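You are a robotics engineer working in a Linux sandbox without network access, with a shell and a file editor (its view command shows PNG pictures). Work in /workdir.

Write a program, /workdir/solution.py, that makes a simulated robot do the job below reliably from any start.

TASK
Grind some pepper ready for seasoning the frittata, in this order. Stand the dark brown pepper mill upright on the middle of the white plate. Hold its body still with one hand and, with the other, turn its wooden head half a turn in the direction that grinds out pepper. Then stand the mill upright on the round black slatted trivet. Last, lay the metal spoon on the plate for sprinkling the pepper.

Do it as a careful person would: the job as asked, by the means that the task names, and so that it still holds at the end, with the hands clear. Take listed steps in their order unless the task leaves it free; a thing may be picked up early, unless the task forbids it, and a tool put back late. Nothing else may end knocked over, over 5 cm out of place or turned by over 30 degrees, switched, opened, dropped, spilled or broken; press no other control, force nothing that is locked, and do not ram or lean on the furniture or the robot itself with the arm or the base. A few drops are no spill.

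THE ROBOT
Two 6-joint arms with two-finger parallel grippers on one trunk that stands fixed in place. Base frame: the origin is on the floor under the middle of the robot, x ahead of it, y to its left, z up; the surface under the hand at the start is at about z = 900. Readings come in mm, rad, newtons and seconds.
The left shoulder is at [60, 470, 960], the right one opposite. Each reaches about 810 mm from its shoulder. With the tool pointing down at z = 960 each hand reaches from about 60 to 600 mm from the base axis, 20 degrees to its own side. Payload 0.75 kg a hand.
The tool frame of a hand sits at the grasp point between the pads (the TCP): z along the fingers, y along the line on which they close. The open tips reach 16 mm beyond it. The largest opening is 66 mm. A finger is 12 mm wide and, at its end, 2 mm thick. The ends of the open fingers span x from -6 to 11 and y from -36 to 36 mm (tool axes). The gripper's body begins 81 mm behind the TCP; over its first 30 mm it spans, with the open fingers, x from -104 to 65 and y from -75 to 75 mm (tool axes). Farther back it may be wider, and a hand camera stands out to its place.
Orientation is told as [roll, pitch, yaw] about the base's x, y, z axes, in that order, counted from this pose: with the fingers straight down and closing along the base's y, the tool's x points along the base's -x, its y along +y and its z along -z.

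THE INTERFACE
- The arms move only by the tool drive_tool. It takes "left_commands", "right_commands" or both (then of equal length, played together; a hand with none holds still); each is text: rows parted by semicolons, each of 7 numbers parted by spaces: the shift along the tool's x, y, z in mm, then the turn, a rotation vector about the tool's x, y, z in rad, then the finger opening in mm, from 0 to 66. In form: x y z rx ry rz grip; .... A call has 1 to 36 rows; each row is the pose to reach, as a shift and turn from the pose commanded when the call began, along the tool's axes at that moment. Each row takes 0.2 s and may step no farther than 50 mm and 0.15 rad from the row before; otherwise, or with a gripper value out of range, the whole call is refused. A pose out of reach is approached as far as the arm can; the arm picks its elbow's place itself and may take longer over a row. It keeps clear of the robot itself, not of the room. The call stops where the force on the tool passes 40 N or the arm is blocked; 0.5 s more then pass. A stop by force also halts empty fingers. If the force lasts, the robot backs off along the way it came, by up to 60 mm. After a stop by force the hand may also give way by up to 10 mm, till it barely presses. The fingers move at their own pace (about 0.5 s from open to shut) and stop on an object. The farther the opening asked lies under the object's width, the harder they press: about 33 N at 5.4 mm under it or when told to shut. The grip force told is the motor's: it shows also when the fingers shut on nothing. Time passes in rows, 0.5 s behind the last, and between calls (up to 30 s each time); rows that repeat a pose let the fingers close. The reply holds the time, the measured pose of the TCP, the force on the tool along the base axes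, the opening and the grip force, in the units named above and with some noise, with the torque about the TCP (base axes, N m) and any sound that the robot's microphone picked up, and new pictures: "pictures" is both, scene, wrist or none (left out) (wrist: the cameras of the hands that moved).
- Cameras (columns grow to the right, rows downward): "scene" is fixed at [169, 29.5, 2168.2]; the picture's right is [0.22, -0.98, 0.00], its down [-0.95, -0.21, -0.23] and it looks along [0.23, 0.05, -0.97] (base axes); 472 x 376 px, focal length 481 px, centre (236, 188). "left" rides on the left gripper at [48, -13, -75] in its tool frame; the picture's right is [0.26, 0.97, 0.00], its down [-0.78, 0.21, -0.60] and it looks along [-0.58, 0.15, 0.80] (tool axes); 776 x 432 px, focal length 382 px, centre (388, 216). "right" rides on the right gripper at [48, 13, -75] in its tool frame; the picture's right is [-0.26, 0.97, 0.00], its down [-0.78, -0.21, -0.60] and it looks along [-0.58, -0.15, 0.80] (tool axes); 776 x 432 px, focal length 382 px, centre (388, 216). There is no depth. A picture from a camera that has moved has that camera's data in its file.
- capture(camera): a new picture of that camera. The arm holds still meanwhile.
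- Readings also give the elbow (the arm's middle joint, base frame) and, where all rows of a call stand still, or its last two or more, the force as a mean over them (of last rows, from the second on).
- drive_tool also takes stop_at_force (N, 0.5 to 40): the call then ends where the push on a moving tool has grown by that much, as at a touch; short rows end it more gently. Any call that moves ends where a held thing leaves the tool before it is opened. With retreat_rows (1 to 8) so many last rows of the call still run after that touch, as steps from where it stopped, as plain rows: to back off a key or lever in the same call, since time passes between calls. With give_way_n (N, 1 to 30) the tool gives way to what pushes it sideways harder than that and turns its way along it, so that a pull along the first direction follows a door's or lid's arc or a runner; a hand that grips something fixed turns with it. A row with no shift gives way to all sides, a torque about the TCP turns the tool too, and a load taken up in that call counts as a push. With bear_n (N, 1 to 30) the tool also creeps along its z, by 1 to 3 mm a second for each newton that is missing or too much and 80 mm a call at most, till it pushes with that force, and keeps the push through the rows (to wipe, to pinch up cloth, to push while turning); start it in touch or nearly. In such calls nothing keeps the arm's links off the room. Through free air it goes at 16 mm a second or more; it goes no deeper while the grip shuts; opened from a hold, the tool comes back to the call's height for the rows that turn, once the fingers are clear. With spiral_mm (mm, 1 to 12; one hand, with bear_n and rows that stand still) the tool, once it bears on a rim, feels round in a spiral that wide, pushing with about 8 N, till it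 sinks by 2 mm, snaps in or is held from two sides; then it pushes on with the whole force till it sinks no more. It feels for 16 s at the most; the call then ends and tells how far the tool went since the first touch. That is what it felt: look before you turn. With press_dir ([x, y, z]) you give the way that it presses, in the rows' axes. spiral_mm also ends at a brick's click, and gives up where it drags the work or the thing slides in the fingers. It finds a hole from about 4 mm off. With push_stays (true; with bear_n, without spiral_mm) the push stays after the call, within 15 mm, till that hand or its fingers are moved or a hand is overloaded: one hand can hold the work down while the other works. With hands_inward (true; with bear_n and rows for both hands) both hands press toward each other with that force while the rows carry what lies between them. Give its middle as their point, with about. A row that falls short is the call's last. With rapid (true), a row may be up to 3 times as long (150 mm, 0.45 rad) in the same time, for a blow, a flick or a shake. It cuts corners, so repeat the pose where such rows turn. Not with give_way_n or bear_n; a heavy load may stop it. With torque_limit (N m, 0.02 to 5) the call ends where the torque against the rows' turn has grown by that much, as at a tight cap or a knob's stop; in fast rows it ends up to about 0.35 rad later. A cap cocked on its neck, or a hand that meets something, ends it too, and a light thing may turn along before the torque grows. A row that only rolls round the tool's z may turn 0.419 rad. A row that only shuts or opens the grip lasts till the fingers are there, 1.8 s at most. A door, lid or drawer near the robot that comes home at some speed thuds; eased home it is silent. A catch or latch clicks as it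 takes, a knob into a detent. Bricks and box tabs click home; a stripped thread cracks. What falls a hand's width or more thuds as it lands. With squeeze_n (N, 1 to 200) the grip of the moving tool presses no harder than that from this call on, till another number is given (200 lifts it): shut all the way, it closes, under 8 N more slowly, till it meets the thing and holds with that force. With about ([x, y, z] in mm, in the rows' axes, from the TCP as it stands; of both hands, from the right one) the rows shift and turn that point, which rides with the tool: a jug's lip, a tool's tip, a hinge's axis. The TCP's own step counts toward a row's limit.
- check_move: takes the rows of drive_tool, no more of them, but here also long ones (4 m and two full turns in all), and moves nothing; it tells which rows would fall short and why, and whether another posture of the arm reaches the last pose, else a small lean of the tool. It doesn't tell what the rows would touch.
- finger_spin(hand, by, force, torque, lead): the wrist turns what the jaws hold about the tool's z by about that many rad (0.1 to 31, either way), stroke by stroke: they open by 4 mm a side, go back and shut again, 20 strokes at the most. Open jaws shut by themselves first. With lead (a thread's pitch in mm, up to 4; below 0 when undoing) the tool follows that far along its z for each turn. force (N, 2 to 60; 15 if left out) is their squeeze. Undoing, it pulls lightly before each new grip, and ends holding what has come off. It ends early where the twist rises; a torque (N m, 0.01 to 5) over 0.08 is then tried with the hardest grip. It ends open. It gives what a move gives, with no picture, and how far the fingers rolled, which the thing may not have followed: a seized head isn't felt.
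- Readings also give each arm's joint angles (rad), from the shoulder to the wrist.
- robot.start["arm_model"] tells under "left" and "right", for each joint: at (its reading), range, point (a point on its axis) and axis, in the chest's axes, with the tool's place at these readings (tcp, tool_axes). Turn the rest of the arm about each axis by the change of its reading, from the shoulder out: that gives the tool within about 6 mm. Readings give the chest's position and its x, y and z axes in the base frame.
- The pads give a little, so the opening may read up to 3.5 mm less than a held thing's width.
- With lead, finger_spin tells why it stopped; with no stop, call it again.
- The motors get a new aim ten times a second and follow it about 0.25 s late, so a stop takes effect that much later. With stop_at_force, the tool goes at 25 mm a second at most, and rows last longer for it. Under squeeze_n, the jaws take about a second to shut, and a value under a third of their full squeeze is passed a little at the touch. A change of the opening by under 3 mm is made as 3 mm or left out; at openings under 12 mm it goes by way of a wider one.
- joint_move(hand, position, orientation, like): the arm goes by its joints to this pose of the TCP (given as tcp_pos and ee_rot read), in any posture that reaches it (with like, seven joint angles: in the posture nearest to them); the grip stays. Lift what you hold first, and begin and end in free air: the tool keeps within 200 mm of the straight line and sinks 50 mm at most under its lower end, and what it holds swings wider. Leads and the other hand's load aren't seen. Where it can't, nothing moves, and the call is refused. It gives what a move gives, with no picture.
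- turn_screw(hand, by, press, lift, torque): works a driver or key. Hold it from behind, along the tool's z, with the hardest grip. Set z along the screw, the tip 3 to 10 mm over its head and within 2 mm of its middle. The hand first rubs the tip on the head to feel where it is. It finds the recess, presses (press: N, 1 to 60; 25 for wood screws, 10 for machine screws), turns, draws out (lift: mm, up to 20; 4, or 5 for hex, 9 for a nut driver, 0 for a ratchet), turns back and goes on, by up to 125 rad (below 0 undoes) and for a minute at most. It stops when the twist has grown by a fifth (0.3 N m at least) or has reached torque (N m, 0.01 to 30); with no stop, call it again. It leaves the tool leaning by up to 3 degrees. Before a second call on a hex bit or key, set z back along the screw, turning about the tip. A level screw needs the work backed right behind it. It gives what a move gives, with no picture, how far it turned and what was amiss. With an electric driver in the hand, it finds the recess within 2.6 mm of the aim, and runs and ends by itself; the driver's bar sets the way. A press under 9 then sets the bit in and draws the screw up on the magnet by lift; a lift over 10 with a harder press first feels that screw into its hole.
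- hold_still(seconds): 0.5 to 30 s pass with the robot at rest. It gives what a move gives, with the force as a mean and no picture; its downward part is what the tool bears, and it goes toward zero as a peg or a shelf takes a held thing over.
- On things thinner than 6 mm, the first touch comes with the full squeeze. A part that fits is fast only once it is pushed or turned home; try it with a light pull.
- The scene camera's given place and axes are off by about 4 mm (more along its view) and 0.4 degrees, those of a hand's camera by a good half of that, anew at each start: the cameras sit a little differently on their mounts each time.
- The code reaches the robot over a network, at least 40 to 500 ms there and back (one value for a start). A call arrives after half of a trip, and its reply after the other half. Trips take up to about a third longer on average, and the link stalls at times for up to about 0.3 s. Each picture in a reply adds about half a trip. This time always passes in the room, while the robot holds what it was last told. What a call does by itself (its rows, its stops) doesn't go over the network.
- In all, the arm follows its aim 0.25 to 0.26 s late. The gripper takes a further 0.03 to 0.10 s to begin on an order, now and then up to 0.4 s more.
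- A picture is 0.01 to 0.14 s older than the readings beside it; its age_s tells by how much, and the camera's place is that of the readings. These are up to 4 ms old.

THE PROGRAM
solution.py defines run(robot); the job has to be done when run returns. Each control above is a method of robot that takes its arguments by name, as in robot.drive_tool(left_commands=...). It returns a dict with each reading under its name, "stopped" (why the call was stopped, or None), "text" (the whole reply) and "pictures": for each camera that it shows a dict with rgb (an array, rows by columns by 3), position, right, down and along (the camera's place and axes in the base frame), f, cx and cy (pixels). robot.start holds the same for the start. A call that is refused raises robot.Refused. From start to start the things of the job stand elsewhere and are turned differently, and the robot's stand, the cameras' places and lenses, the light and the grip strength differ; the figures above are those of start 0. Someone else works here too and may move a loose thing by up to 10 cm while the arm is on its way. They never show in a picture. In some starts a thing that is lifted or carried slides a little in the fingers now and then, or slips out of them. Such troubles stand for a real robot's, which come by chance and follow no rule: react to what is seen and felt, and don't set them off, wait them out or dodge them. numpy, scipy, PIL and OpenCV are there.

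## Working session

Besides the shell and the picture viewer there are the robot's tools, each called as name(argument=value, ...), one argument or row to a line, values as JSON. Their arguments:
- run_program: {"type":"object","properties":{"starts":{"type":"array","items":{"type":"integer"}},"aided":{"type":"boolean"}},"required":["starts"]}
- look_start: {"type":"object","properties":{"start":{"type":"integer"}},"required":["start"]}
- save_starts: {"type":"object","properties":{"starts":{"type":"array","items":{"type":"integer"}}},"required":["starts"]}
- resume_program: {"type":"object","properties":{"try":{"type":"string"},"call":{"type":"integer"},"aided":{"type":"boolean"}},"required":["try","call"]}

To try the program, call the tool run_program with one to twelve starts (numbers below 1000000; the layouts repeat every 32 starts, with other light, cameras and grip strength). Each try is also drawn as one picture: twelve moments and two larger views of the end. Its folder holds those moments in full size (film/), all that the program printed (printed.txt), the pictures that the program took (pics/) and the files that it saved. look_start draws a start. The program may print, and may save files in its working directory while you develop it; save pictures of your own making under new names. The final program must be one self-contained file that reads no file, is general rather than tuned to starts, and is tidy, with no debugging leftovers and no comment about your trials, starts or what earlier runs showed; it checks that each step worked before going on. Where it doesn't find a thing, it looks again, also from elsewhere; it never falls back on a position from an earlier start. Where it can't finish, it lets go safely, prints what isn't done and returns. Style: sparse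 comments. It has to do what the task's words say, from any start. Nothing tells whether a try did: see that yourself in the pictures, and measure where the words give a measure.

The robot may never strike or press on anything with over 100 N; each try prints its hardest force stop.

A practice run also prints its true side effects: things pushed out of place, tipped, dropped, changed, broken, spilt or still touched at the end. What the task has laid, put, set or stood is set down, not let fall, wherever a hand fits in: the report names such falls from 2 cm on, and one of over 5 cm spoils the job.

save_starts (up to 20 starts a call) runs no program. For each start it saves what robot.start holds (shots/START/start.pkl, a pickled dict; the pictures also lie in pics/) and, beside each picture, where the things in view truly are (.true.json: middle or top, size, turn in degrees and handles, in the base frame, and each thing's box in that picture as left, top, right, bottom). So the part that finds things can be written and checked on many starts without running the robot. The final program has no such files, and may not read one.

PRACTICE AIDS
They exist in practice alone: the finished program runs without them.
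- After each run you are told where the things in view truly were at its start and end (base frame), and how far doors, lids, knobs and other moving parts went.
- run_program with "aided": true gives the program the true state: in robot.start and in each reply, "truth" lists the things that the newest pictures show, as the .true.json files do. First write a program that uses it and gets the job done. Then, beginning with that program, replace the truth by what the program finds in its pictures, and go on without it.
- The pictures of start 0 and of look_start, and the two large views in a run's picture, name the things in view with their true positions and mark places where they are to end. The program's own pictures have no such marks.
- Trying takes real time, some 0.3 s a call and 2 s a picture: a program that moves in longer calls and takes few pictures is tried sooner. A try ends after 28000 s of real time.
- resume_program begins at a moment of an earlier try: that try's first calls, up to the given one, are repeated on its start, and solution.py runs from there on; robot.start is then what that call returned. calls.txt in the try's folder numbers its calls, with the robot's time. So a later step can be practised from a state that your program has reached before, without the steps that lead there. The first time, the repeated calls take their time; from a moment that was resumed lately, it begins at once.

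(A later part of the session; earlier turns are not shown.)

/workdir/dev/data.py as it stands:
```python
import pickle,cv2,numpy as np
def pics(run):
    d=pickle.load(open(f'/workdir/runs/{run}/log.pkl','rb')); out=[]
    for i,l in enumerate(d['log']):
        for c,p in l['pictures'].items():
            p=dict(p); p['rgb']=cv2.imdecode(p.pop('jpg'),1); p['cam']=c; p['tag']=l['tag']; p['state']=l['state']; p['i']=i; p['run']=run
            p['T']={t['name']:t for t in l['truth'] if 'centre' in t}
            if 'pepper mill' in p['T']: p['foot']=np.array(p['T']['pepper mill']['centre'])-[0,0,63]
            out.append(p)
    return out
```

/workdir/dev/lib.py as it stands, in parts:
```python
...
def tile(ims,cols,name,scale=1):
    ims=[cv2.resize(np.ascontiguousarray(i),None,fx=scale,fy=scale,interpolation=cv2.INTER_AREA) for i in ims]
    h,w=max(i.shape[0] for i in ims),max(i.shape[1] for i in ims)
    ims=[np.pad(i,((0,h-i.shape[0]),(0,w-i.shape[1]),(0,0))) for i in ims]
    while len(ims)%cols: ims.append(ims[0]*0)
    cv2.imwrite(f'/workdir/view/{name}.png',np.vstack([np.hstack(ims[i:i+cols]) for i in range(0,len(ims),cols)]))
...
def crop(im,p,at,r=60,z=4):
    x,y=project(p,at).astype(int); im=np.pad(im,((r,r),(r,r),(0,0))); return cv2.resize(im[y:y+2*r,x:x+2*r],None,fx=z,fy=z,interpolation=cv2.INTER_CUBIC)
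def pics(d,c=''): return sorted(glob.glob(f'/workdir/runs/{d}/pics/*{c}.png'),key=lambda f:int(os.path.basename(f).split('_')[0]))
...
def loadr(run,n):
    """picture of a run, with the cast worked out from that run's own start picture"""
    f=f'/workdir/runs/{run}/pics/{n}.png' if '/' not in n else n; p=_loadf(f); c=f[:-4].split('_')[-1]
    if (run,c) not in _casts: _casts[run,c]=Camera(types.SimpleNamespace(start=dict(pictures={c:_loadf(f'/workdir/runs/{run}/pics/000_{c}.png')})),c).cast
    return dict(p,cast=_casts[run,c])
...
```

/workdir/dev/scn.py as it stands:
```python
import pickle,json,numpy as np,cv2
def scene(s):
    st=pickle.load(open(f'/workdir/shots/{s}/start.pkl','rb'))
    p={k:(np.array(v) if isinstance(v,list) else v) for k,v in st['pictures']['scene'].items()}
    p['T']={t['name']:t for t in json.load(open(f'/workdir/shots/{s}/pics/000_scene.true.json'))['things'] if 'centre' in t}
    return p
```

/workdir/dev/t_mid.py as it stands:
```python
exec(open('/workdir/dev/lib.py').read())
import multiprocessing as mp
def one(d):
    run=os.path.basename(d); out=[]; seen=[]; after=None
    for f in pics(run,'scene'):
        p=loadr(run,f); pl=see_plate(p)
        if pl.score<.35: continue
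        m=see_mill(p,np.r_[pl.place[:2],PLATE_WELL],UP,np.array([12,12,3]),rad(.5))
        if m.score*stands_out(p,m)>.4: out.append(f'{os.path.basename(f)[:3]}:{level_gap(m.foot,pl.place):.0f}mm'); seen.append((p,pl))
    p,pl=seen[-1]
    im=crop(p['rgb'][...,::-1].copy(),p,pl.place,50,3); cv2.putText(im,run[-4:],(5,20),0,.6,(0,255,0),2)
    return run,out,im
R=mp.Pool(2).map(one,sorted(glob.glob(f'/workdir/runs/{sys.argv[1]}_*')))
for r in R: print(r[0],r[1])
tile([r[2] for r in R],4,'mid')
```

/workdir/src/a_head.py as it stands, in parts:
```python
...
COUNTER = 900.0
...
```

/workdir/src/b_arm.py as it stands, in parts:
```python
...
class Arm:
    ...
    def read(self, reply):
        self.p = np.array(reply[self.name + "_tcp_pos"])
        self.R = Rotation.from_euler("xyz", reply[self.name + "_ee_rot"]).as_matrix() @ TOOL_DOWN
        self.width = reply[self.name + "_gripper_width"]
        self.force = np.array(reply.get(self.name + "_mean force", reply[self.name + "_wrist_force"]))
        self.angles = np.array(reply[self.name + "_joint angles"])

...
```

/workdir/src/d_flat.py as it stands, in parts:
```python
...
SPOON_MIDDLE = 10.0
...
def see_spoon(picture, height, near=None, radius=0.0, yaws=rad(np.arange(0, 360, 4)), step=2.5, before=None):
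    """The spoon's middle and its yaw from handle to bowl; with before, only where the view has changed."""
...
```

run_program(
  starts=[1036,1037,1038,1039,1040,1041,1042,1043,1044,1045,1046,1047],
)

```text
start 1036: the program ran to its end; ended at 267 s after 164 calls; force stops 0; side effects: none; picture: runs/046_start1036/film.png
truly, at the start (base frame, mm): pepper mill middle [592.0, 68.0, 1001.0], turned -90.0 degrees; dinner plate middle [385.0, 50.0, 912.0], turned -90.0 degrees; pepper mill head middle [592.0, 68.0, 1090.0], turned to 0.0 degrees (shut 0.0, open 360.0); trivet top [450.0, 316.0, 918.0], turned -7.0 degrees; spoon middle [414.0, -207.0, 909.0], turned -49.0 degrees; trivet middle [450.0, 316.0, 909.0], turned -7.0 degrees; salt mill head middle [630.0, -510.0, 1052.0], turned to 0.0 degrees (shut 0.0, open 360.0); oven temperature dial middle [219.0, 530.0, 796.0], turned to 0.0 degrees (shut 0.0, open 260.0); salt mill middle [630.0, -510.0, 963.0], turned -90.0 degrees; back left burner knob middle [598.0, 308.0, 917.0], turned to 0.0 degrees (shut 0.0, open 180.0)
truly, at the end (base frame, mm): pepper mill middle [447.0, 315.0, 981.0], turned -68.0 degrees; dinner plate middle [386.0, 49.0, 912.0], turned -90.0 degrees; pepper mill head middle [447.0, 315.0, 1070.0], turned to 182.4 degrees (shut 0.0, open 360.0); trivet top [450.0, 316.0, 918.0], turned -7.0 degrees; spoon middle [383.0, 56.0, 922.0], turned 55.0 degrees; pepper mill nut middle [447.0, 315.0, 1102.0], turned to 0.0 degrees (shut 0.0, open 180.0); trivet middle [450.0, 316.0, 909.0], turned -7.0 degrees; salt mill nut middle [630.0, -510.0, 1084.0], turned to 0.0 degrees (shut 0.0, open 180.0); salt mill head middle [630.0, -510.0, 1052.0], turned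 to 0.0 degrees (shut 0.0, open 360.0); oven temperature dial middle [219.0, 530.0, 796.0], turned to 0.0 degrees (shut 0.0, open 260.0); salt mill middle [630.0, -510.0, 963.0], turned -90.0 degrees; back left burner knob middle [598.0, 308.0, 917.0], turned to 0.0 degrees (shut 0.0, open 180.0)
truly, parts that move: pepper mill head turns from 0 (shut) to 360 (open) degrees: 0 at the start, -0.2 to 182.4 on the way, 182.4 at the end; salt mill head turns from 0 (shut) to 360 (open) degrees: 0 at the start, 0 to 0 on the way, 0 at the end; oven temperature dial turns from 0 (shut) to 260 (open) degrees: 0 at the start, 0 to 0 on the way, 0 at the end; back left burner knob turns from 0 (shut) to 180 (open) degrees: 0 at the start, 0 to 0 on the way, 0 at the end; pepper mill nut turns from 0 (shut) to 180 (open) degrees: 0 at the start, 0 to 0 on the way, 0 at the end; front left burner knob turns from 0 (shut) to 180 (open) degrees: 0 at the start, 0 to 0 on the way, 0 at the end; top drawer unit drawer slides from 0 (shut) to 475 (open) mm: 0 at the start, 0 to 0 on the way, 0 at the end; back middle burner knob turns from 0 (shut) to 180 (open) degrees: 0 at the start, 0 to 0 on the way, 0 at the end
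Done.

start 1037: the program ran to its end; ended at 294 s after 175 calls; force stops 0; side effects: none; picture: runs/046_start1037/film.png
truly, at the start (base frame, mm): pepper mill middle [592.0, 68.0, 1001.0], turned -90.0 degrees; dinner plate middle [385.0, 50.0, 912.0], turned -90.0 degrees; pepper mill head middle [592.0, 68.0, 1090.0], turned to 0.0 degrees (shut 0.0, open 360.0); trivet top [390.0, 360.0, 918.0], turned 158.0 degrees; spoon middle [424.0, -243.0, 909.0], turned -176.0 degrees; trivet middle [390.0, 360.0, 909.0], turned 158.0 degrees; salt mill nut middle [630.0, -510.0, 1084.0], turned to 0.0 degrees (shut 0.0, open 180.0); salt mill head middle [630.0, -510.0, 1052.0], turned to 0.0 degrees (shut 0.0, open 360.0); oven temperature dial middle [219.0, 530.0, 796.0], turned to 0.0 degrees (shut 0.0, open 260.0); salt mill middle [630.0, -510.0, 963.0], turned -90.0 degrees; back left burner knob middle [598.0, 308.0, 917.0], turned to 0.0 degrees (shut 0.0, open 180.0)
truly, at the end (base frame, mm): pepper mill middle [386.0, 358.0, 981.0], turned -71.0 degrees; dinner plate middle [386.0, 50.0, 912.0], turned -90.0 degrees; pepper mill head middle [386.0, 358.0, 1070.0], turned to 185.0 degrees (shut 0.0, open 360.0); trivet top [390.0, 360.0, 918.0], turned 158.0 degrees; spoon middle [388.0, 59.0, 921.0], turned -133.0 degrees; pepper mill nut middle [386.0, 358.0, 1102.0], turned to 0.0 degrees (shut 0.0, open 180.0); trivet middle [390.0, 360.0, 909.0], turned 158.0 degrees; salt mill nut middle [630.0, -510.0, 1084.0], turned to 0.0 degrees (shut 0.0, open 180.0); salt mill head middle [630.0, -510.0, 1052.0], turned to 0.0 degrees (shut 0.0, open 360.0); oven temperature dial middle [219.0, 530.0, 796.0], turned to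 0.0 degrees (shut 0.0, open 260.0); salt mill middle [630.0, -510.0, 963.0], turned -90.0 degrees; back left burner knob middle [598.0, 308.0, 917.0], turned to 0.0 degrees (shut 0.0, open 180.0)
truly, parts that move: pepper mill head turns from 0 (shut) to 360 (open) degrees: 0 at the start, 0 to 185 on the way, 185 at the end; salt mill nut turns from 0 (shut) to 180 (open) degrees: 0 at the start, 0 to 0 on the way, 0 at the end; salt mill head turns from 0 (shut) to 360 (open) degrees: 0 at the start, 0 to 0 on the way, 0 at the end; oven temperature dial turns from 0 (shut) to 260 (open) degrees: 0 at the start, 0 to 0 on the way, 0 at the end; back left burner knob turns from 0 (shut) to 180 (open) degrees: 0 at the start, 0 to 0 on the way, 0 at the end; front left burner knob turns from 0 (shut) to 180 (open) degrees: 0 at the start, 0 to 0 on the way, 0 at the end; top drawer unit drawer slides from 0 (shut) to 475 (open) mm: 0 at the start, 0 to 0 on the way, 0 at the end; back middle burner knob turns from 0 (shut) to 180 (open) degrees: 0 at the start, 0 to 0 on the way, 0 at the end
Setback: the fingers did not close on the spoon's handle.
Done.

start 1038: the program ran to its end; ended at 277 s after 171 calls; force stops 0; side effects: none; picture: runs/046_start1038/film.png
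truly, at the start (base frame, mm): pepper mill middle [592.0, -132.0, 1001.0], turned -90.0 degrees; dinner plate middle [385.0, -150.0, 912.0], turned -90.0 degrees; pepper mill head middle [592.0, -132.0, 1090.0], turned to 0.0 degrees (shut 0.0, open 360.0); trivet top [438.0, 176.0, 918.0], turned 103.0 degrees; spoon middle [309.0, -380.0, 909.0], turned 47.0 degrees; oven temperature dial middle [219.0, 330.0, 796.0], turned to 0.0 degrees (shut 0.0, open 260.0); trivet middle [438.0, 176.0, 909.0], turned 103.0 degrees; salt mill head middle [630.0, -710.0, 1052.0], turned to 0.0 degrees (shut 0.0, open 360.0); table fork middle [679.0, -348.0, 1028.0], turned 63.0 degrees; courgette slice middle [638.0, -253.0, 984.0], turned -23.0 degrees; courgette slice middle [664.0, -283.0, 984.0], turned 156.0 degrees; pepper mill nut middle [592.0, -132.0, 1122.0], turned to 0.0 degrees (shut 0.0, open 180.0); front middle burner cap middle [675.0, 550.0, 924.0], turned -90.0 degrees
truly, at the end (base frame, mm): pepper mill middle [436.0, 179.0, 981.0], turned -51.0 degrees; dinner plate middle [384.0, -149.0, 912.0], turned -90.0 degrees; pepper mill head middle [436.0, 179.0, 1070.0], turned to 186.0 degrees (shut 0.0, open 360.0); trivet top [438.0, 176.0, 918.0], turned 103.0 degrees; spoon middle [382.0, -155.0, 920.0], turned 50.0 degrees; pepper mill nut middle [436.0, 179.0, 1102.0], turned to 0.0 degrees (shut 0.0, open 180.0); salt mill nut middle [630.0, -710.0, 1084.0], turned to 0.0 degrees (shut 0.0, open 180.0); oven temperature dial middle [219.0, 330.0, 796.0], turned to 0.0 degrees (shut 0.0, open 260.0); trivet middle [438.0, 176.0, 909.0], turned 103.0 degrees; salt mill head middle [630.0, -710.0, 1052.0], turned to 0.0 degrees (shut 0.0, open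 360.0); table fork middle [679.0, -348.0, 1028.0], turned 63.0 degrees
truly, parts that move: pepper mill head turns from 0 (shut) to 360 (open) degrees: 0 at the start, 0 to 186 on the way, 186 at the end; oven temperature dial turns from 0 (shut) to 260 (open) degrees: 0 at the start, 0 to 0 on the way, 0 at the end; salt mill head turns from 0 (shut) to 360 (open) degrees: 0 at the start, 0 to 0 on the way, 0 at the end; pepper mill nut turns from 0 (shut) to 180 (open) degrees: 0 at the start, 0 to 0 on the way, 0 at the end; top drawer unit drawer slides from 0 (shut) to 475 (open) mm: 0 at the start, 0 to 0 on the way, 0 at the end; back left burner knob turns from 0 (shut) to 180 (open) degrees: 0 at the start, 0 to 0 on the way, 0 at the end; front left burner knob turns from 0 (shut) to 180 (open) degrees: 0 at the start, 0 to 0 on the way, 0 at the end; back middle burner knob turns from 0 (shut) to 180 (open) degrees: 0 at the start, 0 to 0 on the way, 0 at the end
Setback: the spoon is not where it was.
Done.

start 1039: the program ran to its end; ended at 313 s after 161 calls; force stops 0; side effects: none; picture: runs/046_start1039/film.png
truly, at the start (base frame, mm): pepper mill middle [592.0, 68.0, 1001.0], turned -90.0 degrees; dinner plate middle [385.0, 50.0, 912.0], turned -90.0 degrees; pepper mill head middle [592.0, 68.0, 1090.0], turned to 0.0 degrees (shut 0.0, open 360.0); trivet top [347.0, 335.0, 918.0], turned 161.0 degrees; spoon middle [364.0, -176.0, 909.0], turned 20.0 degrees; trivet middle [347.0, 335.0, 909.0], turned 161.0 degrees; salt mill nut middle [630.0, -510.0, 1084.0], turned to 0.0 degrees (shut 0.0, open 180.0); salt mill head middle [630.0, -510.0, 1052.0], turned to 0.0 degrees (shut 0.0, open 360.0);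 oven temperature dial middle [219.0, 530.0, 796.0], turned to 0.0 degrees (shut 0.0, open 260.0); salt mill middle [630.0, -510.0, 963.0], turned -90.0 degrees; back left burner knob middle [598.0, 308.0, 917.0], turned to 0.0 degrees (shut 0.0, open 180.0)
truly, at the end (base frame, mm): pepper mill middle [345.0, 335.0, 981.0], turned -80.0 degrees; dinner plate middle [385.0, 50.0, 912.0], turned -90.0 degrees; pepper mill head middle [345.0, 335.0, 1070.0], turned to 183.7 degrees (shut 0.0, open 360.0); trivet top [347.0, 335.0, 918.0], turned 161.0 degrees; spoon middle [385.0, 43.0, 920.0], turned 64.0 degrees; pepper mill nut middle [345.0, 335.0, 1102.0], turned to 0.0 degrees (shut 0.0, open 180.0); trivet middle [347.0, 335.0, 909.0], turned 161.0 degrees; salt mill nut middle [630.0, -510.0, 1084.0], turned to 0.0 degrees (shut 0.0, open 180.0); salt mill head middle [630.0, -510.0, 1052.0], turned to 0.0 degrees (shut 0.0, open 360.0); oven temperature dial middle [219.0, 530.0, 796.0], turned to 0.0 degrees (shut 0.0, open 260.0); salt mill middle [630.0, -510.0, 963.0], turned -90.0 degrees; back left burner knob middle [598.0, 308.0, 917.0], turned to 0.0 degrees (shut 0.0, open 180.0)
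truly, parts that move: pepper mill head turns from 0 (shut) to 360 (open) degrees: 0 at the start, -0.2 to 183.7 on the way, 183.7 at the end; salt mill nut turns from 0 (shut) to 180 (open) degrees: 0 at the start, 0 to 0 on the way, 0 at the end; salt mill head turns from 0 (shut) to 360 (open) degrees: 0 at the start, 0 to 0 on the way, 0 at the end; oven temperature dial turns from 0 (shut) to 260 (open) degrees: 0 at the start, 0 to 0 on the way, 0 at the end; back left burner knob turns from 0 (shut) to 180 (open) degrees: 0 at the start, 0 to 0 on the way, 0 at the end; pepper mill nut turns from 0 (shut) to 180 (open) degrees: 0 at the start, 0 to 0 on the way, 0 at the end; front left burner knob turns from 0 (shut) to 180 (open) degrees: 0 at the start, 0 to 0 on the way, 0 at the end; top drawer unit drawer slides from 0 (shut) to 475 (open) mm: 0 at the start, 0 to 0 on the way, 0 at the end
Done.

start 1040: the program ran to its end; ended at 254 s after 170 calls; force stops 0; side effects: none; picture: runs/046_start1040/film.png
truly, at the start (base frame, mm): pepper mill middle [592.0, 168.0, 1001.0], turned -90.0 degrees; dinner plate middle [385.0, 150.0, 912.0], turned -90.0 degrees; pepper mill head middle [592.0, 168.0, 1090.0], turned to 0.0 degrees (shut 0.0, open 360.0); trivet top [384.0, 519.0, 918.0], turned -175.0 degrees; spoon middle [369.0, -114.0, 909.0], turned -174.0 degrees; trivet middle [384.0, 519.0, 909.0], turned -175.0 degrees; salt mill nut middle [630.0, -410.0, 1084.0], turned to 0.0 degrees (shut 0.0, open 180.0); salt mill head middle [630.0, -410.0, 1052.0], turned to 0.0 degrees (shut 0.0, open 360.0); back left burner knob middle [598.0, 408.0, 917.0], turned to 0.0 degrees (shut 0.0, open 180.0); salt mill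 middle [630.0, -410.0, 963.0], turned -90.0 degrees; oven temperature dial middle [219.0, 630.0, 796.0], turned to 0.0 degrees (shut 0.0, open 260.0); pepper mill nut middle [592.0, 168.0, 1122.0], turned to 0.0 degrees (shut 0.0, open 180.0); front left burner knob middle [658.0, 408.0, 917.0], turned to 0.0 degrees (shut 0.0, open 180.0)
truly, at the end (base frame, mm): pepper mill middle [388.0, 522.0, 981.0], turned -51.0 degrees; dinner plate middle [385.0, 150.0, 912.0], turned -90.0 degrees; pepper mill head middle [388.0, 522.0, 1070.0], turned to 184.6 degrees (shut 0.0, open 360.0); trivet top [384.0, 519.0, 918.0], turned -175.0 degrees; spoon middle [384.0, 140.0, 921.0], turned -115.0 degrees; pepper mill nut middle [388.0, 522.0, 1102.0], turned to 0.0 degrees (shut 0.0, open 180.0); trivet middle [384.0, 519.0, 909.0], turned -175.0 degrees; salt mill nut middle [630.0, -410.0, 1084.0], turned to 0.0 degrees (shut 0.0, open 180.0); salt mill head middle [630.0, -410.0, 1052.0], turned to 0.0 degrees (shut 0.0, open 360.0); back left burner knob middle [598.0, 408.0, 917.0], turned to 0.0 degrees (shut 0.0, open 180.0); salt mill middle [630.0, -410.0, 963.0], turned -90.0 degrees; oven temperature dial middle [219.0, 630.0, 796.0], turned to 0.0 degrees (shut 0.0, open 260.0)
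truly, parts that move: pepper mill head turns from 0 (shut) to 360 (open) degrees: 0 at the start, -0.4 to 184.6 on the way, 184.6 at the end; salt mill nut turns from 0 (shut) to 180 (open) degrees: 0 at the start, 0 to 0 on the way, 0 at the end; salt mill head turns from 0 (shut) to 360 (open) degrees: 0 at the start, 0 to 0 on the way, 0 at the end; back left burner knob turns from 0 (shut) to 180 (open) degrees: 0 at the start, 0 to 0 on the way, 0 at the end; oven temperature dial turns from 0 (shut) to 260 (open) degrees: 0 at the start, 0 to 0 on the way, 0 at the end; pepper mill nut turns from 0 (shut) to 180 (open) degrees: 0 at the start, 0 to 0 on the way, 0 at the end; front left burner knob turns from 0 (shut) to 180 (open) degrees: 0 at the start, 0 to 0 on the way, 0 at the end; top drawer unit drawer slides from 0 (shut) to 475 (open) mm: 0 at the start, 0 to 0 on the way, 0 at the end
Done.

start 1041: the program ran to its end; ended at 259 s after 165 calls; force stops 0; side effects: none; picture: runs/046_start1041/film.png
truly, at the start (base frame, mm): pepper mill middle [592.0, 168.0, 1001.0], turned -90.0 degrees; dinner plate middle [385.0, 150.0, 912.0], turned -90.0 degrees; pepper mill head middle [592.0, 168.0, 1090.0], turned to 0.0 degrees (shut 0.0, open 360.0); trivet top [447.0, 395.0, 918.0], turned -92.0 degrees; spoon middle [338.0, -160.0, 909.0], turned 44.0 degrees; trivet middle [447.0, 395.0, 909.0], turned -92.0 degrees; salt mill nut middle [630.0, -410.0, 1084.0], turned to 0.0 degrees (shut 0.0, open 180.0); salt mill head middle [630.0, -410.0, 1052.0], turned to 0.0 degrees (shut 0.0, open 360.0); back left burner knob middle [598.0, 408.0, 917.0], turned to 0.0 degrees (shut 0.0, open 180.0); salt mill middle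 [630.0, -410.0, 963.0], turned -90.0 degrees; oven temperature dial middle [219.0, 630.0, 796.0], turned to 0.0 degrees (shut 0.0, open 260.0); front left burner knob middle [658.0, 408.0, 917.0], turned to 0.0 degrees (shut 0.0, open 180.0)
truly, at the end (base frame, mm): pepper mill middle [450.0, 396.0, 981.0], turned -71.0 degrees; dinner plate middle [385.0, 150.0, 912.0], turned -90.0 degrees; pepper mill head middle [450.0, 396.0, 1070.0], turned to 186.3 degrees (shut 0.0, open 360.0); trivet top [447.0, 395.0, 918.0], turned -92.0 degrees; spoon middle [367.0, 141.0, 921.0], turned 61.0 degrees; pepper mill nut middle [450.0, 396.0, 1102.0], turned to 0.0 degrees (shut 0.0, open 180.0); trivet middle [447.0, 395.0, 909.0], turned -92.0 degrees; salt mill nut middle [630.0, -410.0, 1084.0], turned to 0.0 degrees (shut 0.0, open 180.0); salt mill head middle [630.0, -410.0, 1052.0], turned to 0.0 degrees (shut 0.0, open 360.0); back left burner knob middle [598.0, 408.0, 917.0], turned to 0.0 degrees (shut 0.0, open 180.0); salt mill middle [630.0, -410.0, 963.0], turned -90.0 degrees; oven temperature dial middle [219.0, 630.0, 796.0], turned to 0.0 degrees (shut 0.0, open 260.0)
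truly, parts that move: pepper mill head turns from 0 (shut) to 360 (open) degrees: 0 at the start, 0 to 186.3 on the way, 186.3 at the end; salt mill nut turns from 0 (shut) to 180 (open) degrees: 0 at the start, 0 to 0 on the way, 0 at the end; salt mill head turns from 0 (shut) to 360 (open) degrees: 0 at the start, 0 to 0 on the way, 0 at the end; back left burner knob turns from 0 (shut) to 180 (open) degrees: 0 at the start, 0 to 0 on the way, 0 at the end; oven temperature dial turns from 0 (shut) to 260 (open) degrees: 0 at the start, 0 to 0 on the way, 0 at the end; front left burner knob turns from 0 (shut) to 180 (open) degrees: 0 at the start, 0 to 0 on the way, 0 at the end; top drawer unit drawer slides from 0 (shut) to 475 (open) mm: 0 at the start, 0 to 0 on the way, 0 at the end; pepper mill nut turns from 0 (shut) to 180 (open) degrees: 0 at the start, 0 to 0 on the way, 0 at the end
Done.

start 1042: the program ran to its end; ended at 278 s after 161 calls; force stops 0; side effects: none; picture: runs/046_start1042/film.png
truly, at the start (base frame, mm): pepper mill middle [592.0, 168.0, 1001.0], turned -90.0 degrees; dinner plate middle [366.0, 132.0, 912.0], turned -94.0 degrees; pepper mill head middle [592.0, 168.0, 1090.0], turned to 0.0 degrees (shut 0.0, open 360.0); trivet top [319.0, 438.0, 918.0], turned -83.0 degrees; spoon middle [366.0, -132.0, 909.0], turned 71.0 degrees; trivet middle [319.0, 438.0, 909.0], turned -83.0 degrees; salt mill head middle [630.0, -410.0, 1052.0], turned to 0.0 degrees (shut 0.0, open 360.0); back left burner knob middle [598.0, 408.0, 917.0], turned to 0.0 degrees (shut 0.0, open 180.0); salt mill middle [630.0, -410.0, 963.0], turned -90.0 degrees; oven temperature dial middle [219.0, 630.0, 796.0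], turned to 0.0 degrees (shut 0.0, open 260.0); pepper mill nut middle [592.0, 168.0, 1122.0], turned to 0.0 degrees (shut 0.0, open 180.0); front left burner knob middle [658.0, 408.0, 917.0], turned to 0.0 degrees (shut 0.0, open 180.0)
truly, at the end (base frame, mm): pepper mill middle [319.0, 435.0, 981.0], turned -66.0 degrees; dinner plate middle [366.0, 132.0, 912.0], turned -94.0 degrees; pepper mill head middle [319.0, 435.0, 1070.0], turned to 185.6 degrees (shut 0.0, open 360.0); spoon middle [369.0, 122.0, 920.0], turned 63.0 degrees; pepper mill nut middle [319.0, 435.0, 1102.0], turned to 0.0 degrees (shut 0.0, open 180.0); trivet middle [319.0, 438.0, 909.0], turned -83.0 degrees; salt mill nut middle [630.0, -410.0, 1084.0], turned to 0.0 degrees (shut 0.0, open 180.0); salt mill head middle [630.0, -410.0, 1052.0], turned to 0.0 degrees (shut 0.0, open 360.0); back left burner knob middle [598.0, 408.0, 917.0], turned to 0.0 degrees (shut 0.0, open 180.0); salt mill middle [630.0, -410.0, 963.0], turned -90.0 degrees; oven temperature dial middle [219.0, 630.0, 796.0], turned to 0.0 degrees (shut 0.0, open 260.0)
truly, parts that move: pepper mill head turns from 0 (shut) to 360 (open) degrees: 0 at the start, 0 to 185.6 on the way, 185.6 at the end; salt mill head turns from 0 (shut) to 360 (open) degrees: 0 at the start, 0 to 0 on the way, 0 at the end; back left burner knob turns from 0 (shut) to 180 (open) degrees: 0 at the start, 0 to 0 on the way, 0 at the end; oven temperature dial turns from 0 (shut) to 260 (open) degrees: 0 at the start, 0 to 0 on the way, 0 at the end; pepper mill nut turns from 0 (shut) to 180 (open) degrees: 0 at the start, 0 to 0 on the way, 0 at the end; front left burner knob turns from 0 (shut) to 180 (open) degrees: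 0 at the start, 0 to 0 on the way, 0 at the end; top drawer unit drawer slides from 0 (shut) to 475 (open) mm: 0 at the start, 0 to 0 on the way, 0 at the end; salt mill nut turns from 0 (shut) to 180 (open) degrees: 0 at the start, 0 to 0 on the way, 0 at the end
Done.

start 1043: the program ran to its end; ended at 258 s after 159 calls; force stops 0; side effects: none; picture: runs/046_start1043/film.png
truly, at the start (base frame, mm): pepper mill middle [592.0, -132.0, 1001.0], turned -90.0 degrees; dinner plate middle [385.0, -150.0, 912.0], turned -90.0 degrees; pepper mill head middle [592.0, -132.0, 1090.0], turned to 0.0 degrees (shut 0.0, open 360.0); trivet top [363.0, 224.0, 918.0], turned -174.0 degrees; spoon middle [386.0, -437.0, 909.0], turned 46.0 degrees; trivet middle [363.0, 224.0, 909.0], turned -174.0 degrees; oven temperature dial middle [219.0, 330.0, 796.0], turned to 0.0 degrees (shut 0.0, open 260.0); salt mill head middle [630.0, -710.0, 1052.0], turned to 0.0 degrees (shut 0.0, open 360.0); table fork middle [679.0, -348.0, 1028.0], turned 63.0 degrees; courgette slice middle [638.0, -253.0, 984.0], turned -23.0 degrees; courgette slice middle [664.0, -283.0, 984.0], turned 156.0 degrees; pepper mill nut middle [592.0, -132.0, 1122.0], turned to 0.0 degrees (shut 0.0, open 180.0); front middle burner cap middle [675.0, 550.0, 924.0], turned -90.0 degrees
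truly, at the end (base frame, mm): pepper mill middle [359.0, 217.0, 981.0], turned -56.0 degrees; dinner plate middle [390.0, -157.0, 912.0], turned -90.0 degrees; pepper mill head middle [359.0, 217.0, 1070.0], turned to 185.3 degrees (shut 0.0, open 360.0); trivet top [363.0, 224.0, 918.0], turned -175.0 degrees; spoon middle [382.0, -161.0, 921.0], turned 46.0 degrees; pepper mill nut middle [359.0, 217.0, 1102.0], turned to 0.0 degrees (shut 0.0, open 180.0); trivet middle [363.0, 224.0, 909.0], turned -175.0 degrees; oven temperature dial middle [219.0, 330.0, 796.0], turned to 0.0 degrees (shut 0.0, open 260.0); salt mill head middle [630.0, -710.0, 1052.0], turned to 0.0 degrees (shut 0.0, open 360.0); table fork middle [679.0, -348.0, 1028.0], turned 63.0 degrees
truly, parts that move: pepper mill head turns from 0 (shut) to 360 (open) degrees: 0 at the start, 0 to 185.3 on the way, 185.3 at the end; oven temperature dial turns from 0 (shut) to 260 (open) degrees: 0 at the start, 0 to 0 on the way, 0 at the end; salt mill head turns from 0 (shut) to 360 (open) degrees: 0 at the start, 0 to 0 on the way, 0 at the end; pepper mill nut turns from 0 (shut) to 180 (open) degrees: 0 at the start, 0 to 0 on the way, 0 at the end; top drawer unit drawer slides from 0 (shut) to 475 (open) mm: 0 at the start, 0 to 0 on the way, 0 at the end; back left burner knob turns from 0 (shut) to 180 (open) degrees: 0 at the start, 0 to 0 on the way, 0 at the end; front left burner knob turns from 0 (shut) to 180 (open) degrees: 0 at the start, 0 to 0 on the way, 0 at the end; second drawer unit drawer slides from 0 (shut) to 475 (open) mm: 0 at the start, 0 to 0 on the way, 0 at the end
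Done.

start 1044: the program ran to its end; ended at 283 s after 158 calls; force stops 0; side effects: none; picture: runs/046_start1044/film.png
truly, at the start (base frame, mm): pepper mill middle [592.0, 68.0, 1001.0], turned -90.0 degrees; dinner plate middle [385.0, 50.0, 912.0], turned -90.0 degrees; pepper mill head middle [592.0, 68.0, 1090.0], turned to 0.0 degrees (shut 0.0, open 360.0); trivet top [337.0, 365.0, 918.0], turned -144.0 degrees; spoon middle [328.0, -198.0, 909.0], turned 13.0 degrees; trivet middle [337.0, 365.0, 909.0], turned -144.0 degrees; salt mill nut middle [630.0, -510.0, 1084.0], turned to 0.0 degrees (shut 0.0, open 180.0); salt mill head middle [630.0, -510.0, 1052.0], turned to 0.0 degrees (shut 0.0, open 360.0); oven temperature dial middle [219.0, 530.0, 796.0], turned to 0.0 degrees (shut 0.0, open 260.0); salt mill middle [630.0, -510.0, 963.0], turned -90.0 degrees; back left burner knob middle [598.0, 308.0, 917.0], turned to 0.0 degrees (shut 0.0, open 180.0)
truly, at the end (base frame, mm): pepper mill middle [334.0, 364.0, 981.0], turned -75.0 degrees; dinner plate middle [381.0, 53.0, 912.0], turned -91.0 degrees; pepper mill head middle [334.0, 364.0, 1070.0], turned to 186.9 degrees (shut 0.0, open 360.0); trivet top [337.0, 365.0, 918.0], turned -144.0 degrees; spoon middle [360.0, 46.0, 921.0], turned 60.0 degrees; pepper mill nut middle [334.0, 364.0, 1102.0], turned to 0.0 degrees (shut 0.0, open 180.0); trivet middle [337.0, 365.0, 909.0], turned -144.0 degrees; salt mill nut middle [630.0, -510.0, 1084.0], turned to 0.0 degrees (shut 0.0, open 180.0); salt mill head middle [630.0, -510.0, 1052.0], turned to 0.0 degrees (shut 0.0, open 360.0); oven temperature dial middle [219.0, 530.0, 796.0], turned to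 0.0 degrees (shut 0.0, open 260.0); salt mill middle [630.0, -510.0, 963.0], turned -90.0 degrees; back left burner knob middle [598.0, 308.0, 917.0], turned to 0.0 degrees (shut 0.0, open 180.0)
truly, parts that move: pepper mill head turns from 0 (shut) to 360 (open) degrees: 0 at the start, -0.1 to 186.9 on the way, 186.9 at the end; salt mill nut turns from 0 (shut) to 180 (open) degrees: 0 at the start, 0 to 0 on the way, 0 at the end; salt mill head turns from 0 (shut) to 360 (open) degrees: 0 at the start, 0 to 0 on the way, 0 at the end; oven temperature dial turns from 0 (shut) to 260 (open) degrees: 0 at the start, 0 to 0 on the way, 0 at the end; back left burner knob turns from 0 (shut) to 180 (open) degrees: 0 at the start, 0 to 0 on the way, 0 at the end; pepper mill nut turns from 0 (shut) to 180 (open) degrees: 0 at the start, 0 to 0 on the way, 0 at the end; front left burner knob turns from 0 (shut) to 180 (open) degrees: 0 at the start, 0 to 0 on the way, 0 at the end; top drawer unit drawer slides from 0 (shut) to 475 (open) mm: 0 at the start, 0 to 0 on the way, 0 at the end
Done.

start 1045: the program ran to its end; ended at 274 s after 152 calls; force stops 0; side effects: none; picture: runs/046_start1045/film.png
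truly, at the start (base frame, mm): pepper mill middle [592.0, 68.0, 1001.0], turned -90.0 degrees; dinner plate middle [385.0, 50.0, 912.0], turned -90.0 degrees; pepper mill head middle [592.0, 68.0, 1090.0], turned to 0.0 degrees (shut 0.0, open 360.0); trivet top [384.0, 380.0, 918.0], turned 82.0 degrees; spoon middle [441.0, -247.0, 909.0], turned 50.0 degrees; trivet middle [384.0, 380.0, 909.0], turned 82.0 degrees; salt mill head middle [630.0, -510.0, 1052.0], turned to 0.0 degrees (shut 0.0, open 360.0); oven temperature dial middle [219.0, 530.0, 796.0], turned to 0.0 degrees (shut 0.0, open 260.0); salt mill middle [630.0, -510.0, 963.0], turned -90.0 degrees; back left burner knob middle [598.0, 308.0, 917.0], turned to 0.0 degrees (shut 0.0, open 180.0)
truly, at the end (base frame, mm): pepper mill middle [387.0, 379.0, 981.0], turned -70.0 degrees; dinner plate middle [386.0, 51.0, 912.0], turned -90.0 degrees; pepper mill head middle [387.0, 379.0, 1070.0], turned to 185.0 degrees (shut 0.0, open 360.0); trivet top [384.0, 380.0, 918.0], turned 82.0 degrees; spoon middle [386.0, 43.0, 920.0], turned 56.0 degrees; pepper mill nut middle [387.0, 379.0, 1102.0], turned to 0.0 degrees (shut 0.0, open 180.0); trivet middle [384.0, 380.0, 909.0], turned 82.0 degrees; salt mill nut middle [630.0, -510.0, 1084.0], turned to 0.0 degrees (shut 0.0, open 180.0); salt mill head middle [630.0, -510.0, 1052.0], turned to 0.0 degrees (shut 0.0, open 360.0); oven temperature dial middle [219.0, 530.0, 796.0], turned to 0.0 degrees (shut 0.0, open 260.0); salt mill middle [630.0, -510.0, 963.0], turned -90.0 degrees; back left burner knob middle [598.0, 308.0, 917.0], turned to 0.0 degrees (shut 0.0, open 180.0)
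truly, parts that move: pepper mill head turns from 0 (shut) to 360 (open) degrees: 0 at the start, -0.1 to 185 on the way, 185 at the end; salt mill head turns from 0 (shut) to 360 (open) degrees: 0 at the start, 0 to 0 on the way, 0 at the end; oven temperature dial turns from 0 (shut) to 260 (open) degrees: 0 at the start, 0 to 0 on the way, 0 at the end; back left burner knob turns from 0 (shut) to 180 (open) degrees: 0 at the start, 0 to 0 on the way, 0 at the end; pepper mill nut turns from 0 (shut) to 180 (open) degrees: 0 at the start, 0 to 0 on the way, 0 at the end; front left burner knob turns from 0 (shut) to 180 (open) degrees: 0 at the start, 0 to 0 on the way, 0 at the end; top drawer unit drawer slides from 0 (shut) to 475 (open) mm: 0 at the start, 0 to 0 on the way, 0 at the end; back middle burner knob turns from 0 (shut) to 180 (open) degrees: 0 at the start, 0 to 0 on the way, 0 at the end
Done.

start 1046: the program ran to its end; ended at 395 s after 214 calls; force stops 0; side effects: none; picture: runs/046_start1046/film.png
truly, at the start (base frame, mm): pepper mill middle [592.0, 68.0, 1001.0], turned -90.0 degrees; dinner plate middle [385.0, 50.0, 912.0], turned -90.0 degrees; pepper mill head middle [592.0, 68.0, 1090.0], turned to 0.0 degrees (shut 0.0, open 360.0); trivet top [315.0, 338.0, 918.0], turned 101.0 degrees; spoon middle [411.0, -210.0, 909.0], turned -137.0 degrees; trivet middle [315.0, 338.0, 909.0], turned 101.0 degrees; salt mill head middle [630.0, -510.0, 1052.0], turned to 0.0 degrees (shut 0.0, open 360.0); oven temperature dial middle [219.0, 530.0, 796.0], turned to 0.0 degrees (shut 0.0, open 260.0); salt mill middle [630.0, -510.0, 963.0], turned -90.0 degrees; back left burner knob middle [598.0, 308.0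, 917.0], turned to 0.0 degrees (shut 0.0, open 180.0)
truly, at the end (base frame, mm): pepper mill middle [316.0, 340.0, 981.0], turned -78.0 degrees; dinner plate middle [386.0, 50.0, 912.0], turned -90.0 degrees; pepper mill head middle [316.0, 340.0, 1070.0], turned to 187.1 degrees (shut 0.0, open 360.0); trivet top [315.0, 338.0, 918.0], turned 101.0 degrees; spoon middle [389.0, 42.0, 922.0], turned -124.0 degrees; pepper mill nut middle [316.0, 340.0, 1102.0], turned to 0.0 degrees (shut 0.0, open 180.0); trivet middle [315.0, 338.0, 909.0], turned 101.0 degrees; salt mill nut middle [630.0, -510.0, 1084.0], turned to 0.0 degrees (shut 0.0, open 180.0); salt mill head middle [630.0, -510.0, 1052.0], turned to 0.0 degrees (shut 0.0, open 360.0); oven temperature dial middle [219.0, 530.0, 796.0], turned to 0.0 degrees (shut 0.0, open 260.0); salt mill middle [630.0, -510.0, 963.0], turned -90.0 degrees; back left burner knob middle [598.0, 308.0, 917.0], turned to 0.0 degrees (shut 0.0, open 180.0)
truly, parts that move: pepper mill head turns from 0 (shut) to 360 (open) degrees: 0 at the start, 0 to 187.1 on the way, 187.1 at the end; salt mill head turns from 0 (shut) to 360 (open) degrees: 0 at the start, 0 to 0 on the way, 0 at the end; oven temperature dial turns from 0 (shut) to 260 (open) degrees: 0 at the start, 0 to 0 on the way, 0 at the end; back left burner knob turns from 0 (shut) to 180 (open) degrees: 0 at the start, 0 to 0 on the way, 0 at the end; pepper mill nut turns from 0 (shut) to 180 (open) degrees: 0 at the start, 0 to 0 on the way, 0 at the end; front left burner knob turns from 0 (shut) to 180 (open) degrees: 0 at the start, 0 to 0 on the way, 0 at the end; top drawer unit drawer slides from 0 (shut) to 475 (open) mm: 0 at the start,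 0 to 0 on the way, 0 at the end; back middle burner knob turns from 0 (shut) to 180 (open) degrees: 0 at the start, 0 to 0 on the way, 0 at the end
Setback: the spoon is not where it was.
Setback: the fingers did not close on the spoon's handle.
Done.

start 1047: the program ran to its end; ended at 264 s after 165 calls; force stops 0; side effects: none; picture: runs/046_start1047/film.png
truly, at the start (base frame, mm): pepper mill middle [592.0, 68.0, 1001.0], turned -90.0 degrees; dinner plate middle [385.0, 50.0, 912.0], turned -90.0 degrees; pepper mill head middle [592.0, 68.0, 1090.0], turned to 0.0 degrees (shut 0.0, open 360.0); trivet top [323.0, 330.0, 918.0], turned -2.0 degrees; spoon middle [451.0, -272.0, 909.0], turned -107.0 degrees; trivet middle [323.0, 330.0, 909.0], turned -2.0 degrees; salt mill head middle [630.0, -510.0, 1052.0], turned to 0.0 degrees (shut 0.0, open 360.0); oven temperature dial middle [219.0, 530.0, 796.0], turned to 0.0 degrees (shut 0.0, open 260.0); salt mill middle [630.0, -510.0, 963.0], turned -90.0 degrees; back left burner knob middle [598.0, 308.0, 917.0], turned to 0.0 degrees (shut 0.0, open 180.0)
truly, at the end (base frame, mm): pepper mill middle [323.0, 332.0, 981.0], turned -82.0 degrees; dinner plate middle [385.0, 50.0, 912.0], turned -90.0 degrees; pepper mill head middle [323.0, 332.0, 1070.0], turned to 184.4 degrees (shut 0.0, open 360.0); trivet top [323.0, 330.0, 918.0], turned -2.0 degrees; spoon middle [386.0, 44.0, 922.0], turned -124.0 degrees; pepper mill nut middle [323.0, 332.0, 1102.0], turned to 0.0 degrees (shut 0.0, open 180.0); trivet middle [323.0, 330.0, 909.0], turned -2.0 degrees; salt mill nut middle [630.0, -510.0, 1084.0], turned to 0.0 degrees (shut 0.0, open 180.0); salt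 mill head middle [630.0, -510.0, 1052.0], turned to 0.0 degrees (shut 0.0, open 360.0); oven temperature dial middle [219.0, 530.0, 796.0], turned to 0.0 degrees (shut 0.0, open 260.0); salt mill middle [630.0, -510.0, 963.0], turned -90.0 degrees; back left burner knob middle [598.0, 308.0, 917.0], turned to 0.0 degrees (shut 0.0, open 180.0)
truly, parts that move: pepper mill head turns from 0 (shut) to 360 (open) degrees: 0 at the start, -0.4 to 184.4 on the way, 184.4 at the end; salt mill head turns from 0 (shut) to 360 (open) degrees: 0 at the start, 0 to 0 on the way, 0 at the end; oven temperature dial turns from 0 (shut) to 260 (open) degrees: 0 at the start, 0 to 0 on the way, 0 at the end; back left burner knob turns from 0 (shut) to 180 (open) degrees: 0 at the start, 0 to 0 on the way, 0 at the end; pepper mill nut turns from 0 (shut) to 180 (open) degrees: 0 at the start, 0 to 0 on the way, 0 at the end; front left burner knob turns from 0 (shut) to 180 (open) degrees: 0 at the start, 0 to 0 on the way, 0 at the end; top drawer unit drawer slides from 0 (shut) to 475 (open) mm: 0 at the start, 0 to 0 on the way, 0 at the end; back middle burner knob turns from 0 (shut) to 180 (open) degrees: 0 at the start, 0 to 0 on the way, 0 at the end
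Done.
```

```bash
cd /workdir && python3 dev/t_mid.py 046 && python3 dev/t_inhand3.py 046 && cat > /tmp/c.py <<'E'
exec(open('/workdir/dev/lib.py').read())
n=lambda f:int(os.path.basename(f).split('_')[0])
for s in (1037,1038,1046):
    run=f'046_start{s}'; print(run,[os.path.basename(f)[:-4] for f in pics(run) if n(f)>115])
    for f in pics(run,'scene'):
        if n(f)>100:
            p=loadr(run,f); sp=see_spoon(p,COUNTER+SPOON_MIDDLE); print('  ',n(f),sp.place,round(np.degrees(sp.yaw)),round(sp.score,2))
E
python3 /tmp/c.py
```

```text
046_start1036 ['024:16mm', '040:3mm', '107:5mm']
046_start1037 ['022:21mm', '039:5mm', '100:5mm']
046_start1038 ['022:9mm', '040:5mm', '106:9mm']
046_start1039 ['022:2mm', '040:3mm', '105:1mm']
046_start1040 ['026:15mm', '044:5mm', '109:7mm']
046_start1041 ['022:25mm', '040:6mm', '108:7mm']
046_start1042 ['022:10mm', '040:4mm', '105:6mm']
046_start1043 ['022:5mm', '040:2mm', '101:3mm']
046_start1044 ['022:4mm', '039:1mm', '104:1mm']
046_start1045 ['022:7mm', '038:4mm', '100:4mm']
046_start1046 ['022:21mm', '039:6mm', '102:6mm']
046_start1047 ['022:7mm', '039:3mm', '107:1mm']
24 cpu/carry 0.73
046_start1039 125 [h   78 pitch   62 side  -1 s0.65] [h   95 pitch   76 side   3 s0.56] [h   93 pitch   76 side   1 s0.78]
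046_start1042 022 [h   80 pitch   61 side  -0 s0.79] [h   79 pitch   61 side  -0 s0.76] [h   88 pitch   63 side   0 s0.63]
046_start1044 121 [h   82 pitch   62 side   0 s0.72] [h   90 pitch   64 side   1 s0.71] [h   86 pitch   64 side  -0 s0.84]
046_start1037 ['116_left', '117_scene', '135_left', '136_scene', '141_scene', '143_right', '145_right', '148_right', '150_right', '166_scene', '168_right', '170_right', '172_right', '175_right', '187_scene', '203_scene', '204_scene']
   117 [ 426.3 -243.3  910. ] 184 0.6
   136 [ 426.3 -243.3  910. ] 184 0.61
   141 [ 424.5 -243.3  910. ] 184 0.63
   166 [ 426.5 -234.7  910. ] 172 0.58
   187 [ 611.7 -564.9  910. ] 72 0.31
   203 [ 617.8 -565.   910. ] 80 0.3
   204 [ 692.9 -515.3  910. ] 156 0.27
046_start1038 ['118_left', '122_left', '124_left', '125_scene', '138_left', '139_scene', '145_scene', '147_right', '149_right', '155_scene', '157_right', '159_right', '161_right', '177_scene', '199_scene', '200_scene']
   106 [ 308.9 -378.9  910. ] 44 0.77
   125 [ 308.8 -378.8  910. ] 44 0.75
   139 [ 308.8 -378.8  910. ] 44 0.77
   145 [ 308.8 -378.8  910. ] 44 0.76
   155 [ 359.1 -434.2  910. ] 48 0.69
   177 [ 242.4 -394.7  910. ] 76 0.37
   199 [ 290.6 -630.1  910. ] 20 0.25
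   200 [ 289.9 -630.8  910. ] 20 0.25
046_start1046 ['116_left', '118_left', '119_scene', '139_left', '140_scene', '145_scene', '147_right', '149_right', '155_scene', '157_right', '159_right', '161_right', '164_right', '187_scene', '189_right', '191_right', '193_right', '209_scene', '211_right', '213_right', '215_right', '227_scene', '246_scene', '247_scene']
   102 [ 418.6 -205.9  910. ] 224 0.75
   119 [ 418.6 -205.9  910. ] 224 0.75
   140 [ 418.6 -205.9  910. ] 224 0.75
   145 [ 418.7 -206.   910. ] 224 0.75
   155 [ 332.9 -223.9  910. ] 68 0.32
   187 [ 407.6 -182.6  910. ] 240 0.56
   209 [ 407.4 -178.6  910. ] 260 0.52
   227 [292.3 625.3 910. ] 104 0.28
   246 [374.8 454.4 910. ] 172 0.21
   247 [375.  454.7 910. ] 172 0.2
```

View /workdir/view/mid.png

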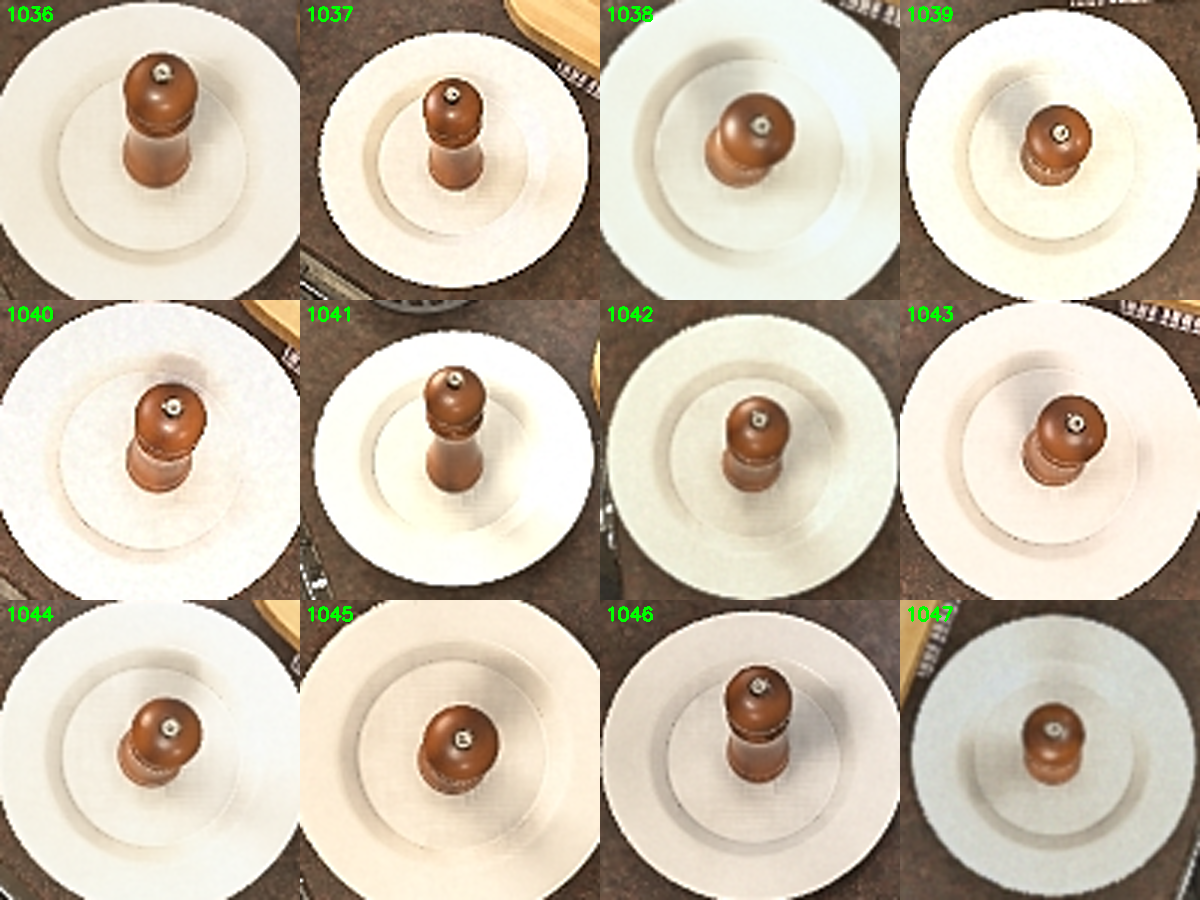

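```bash
cd /workdir && cat > /tmp/d.py <<'E'
exec(open('/workdir/dev/lib.py').read())
n=lambda f:int(os.path.basename(f).split('_')[0])
for s,lo,hi,at in ((1046,145,246,[400,-130,910]),(1037,141,203,[410,-160,910])):
    run=f'046_start{s}'; ims=[]
    for f in pics(run):
        if lo<=n(f)<=hi:
            p=loadr(run,f); im=p['rgb'][...,::-1].copy()
            im=cv2.resize(crop(im,p,np.array(at,float),75,4),(240,240),interpolation=cv2.INTER_AREA) if 'scene' in f else cv2.resize(im[:,100:-100],(320,240),interpolation=cv2.INTER_AREA)
            cv2.putText(im,f'{s} {n(f)}',(5,20),0,.6,(0,255,0),2); ims.append(im)
    tile(ims,4,f's{s}')
E
python3 /tmp/d.py
```

```text
(no output)
```

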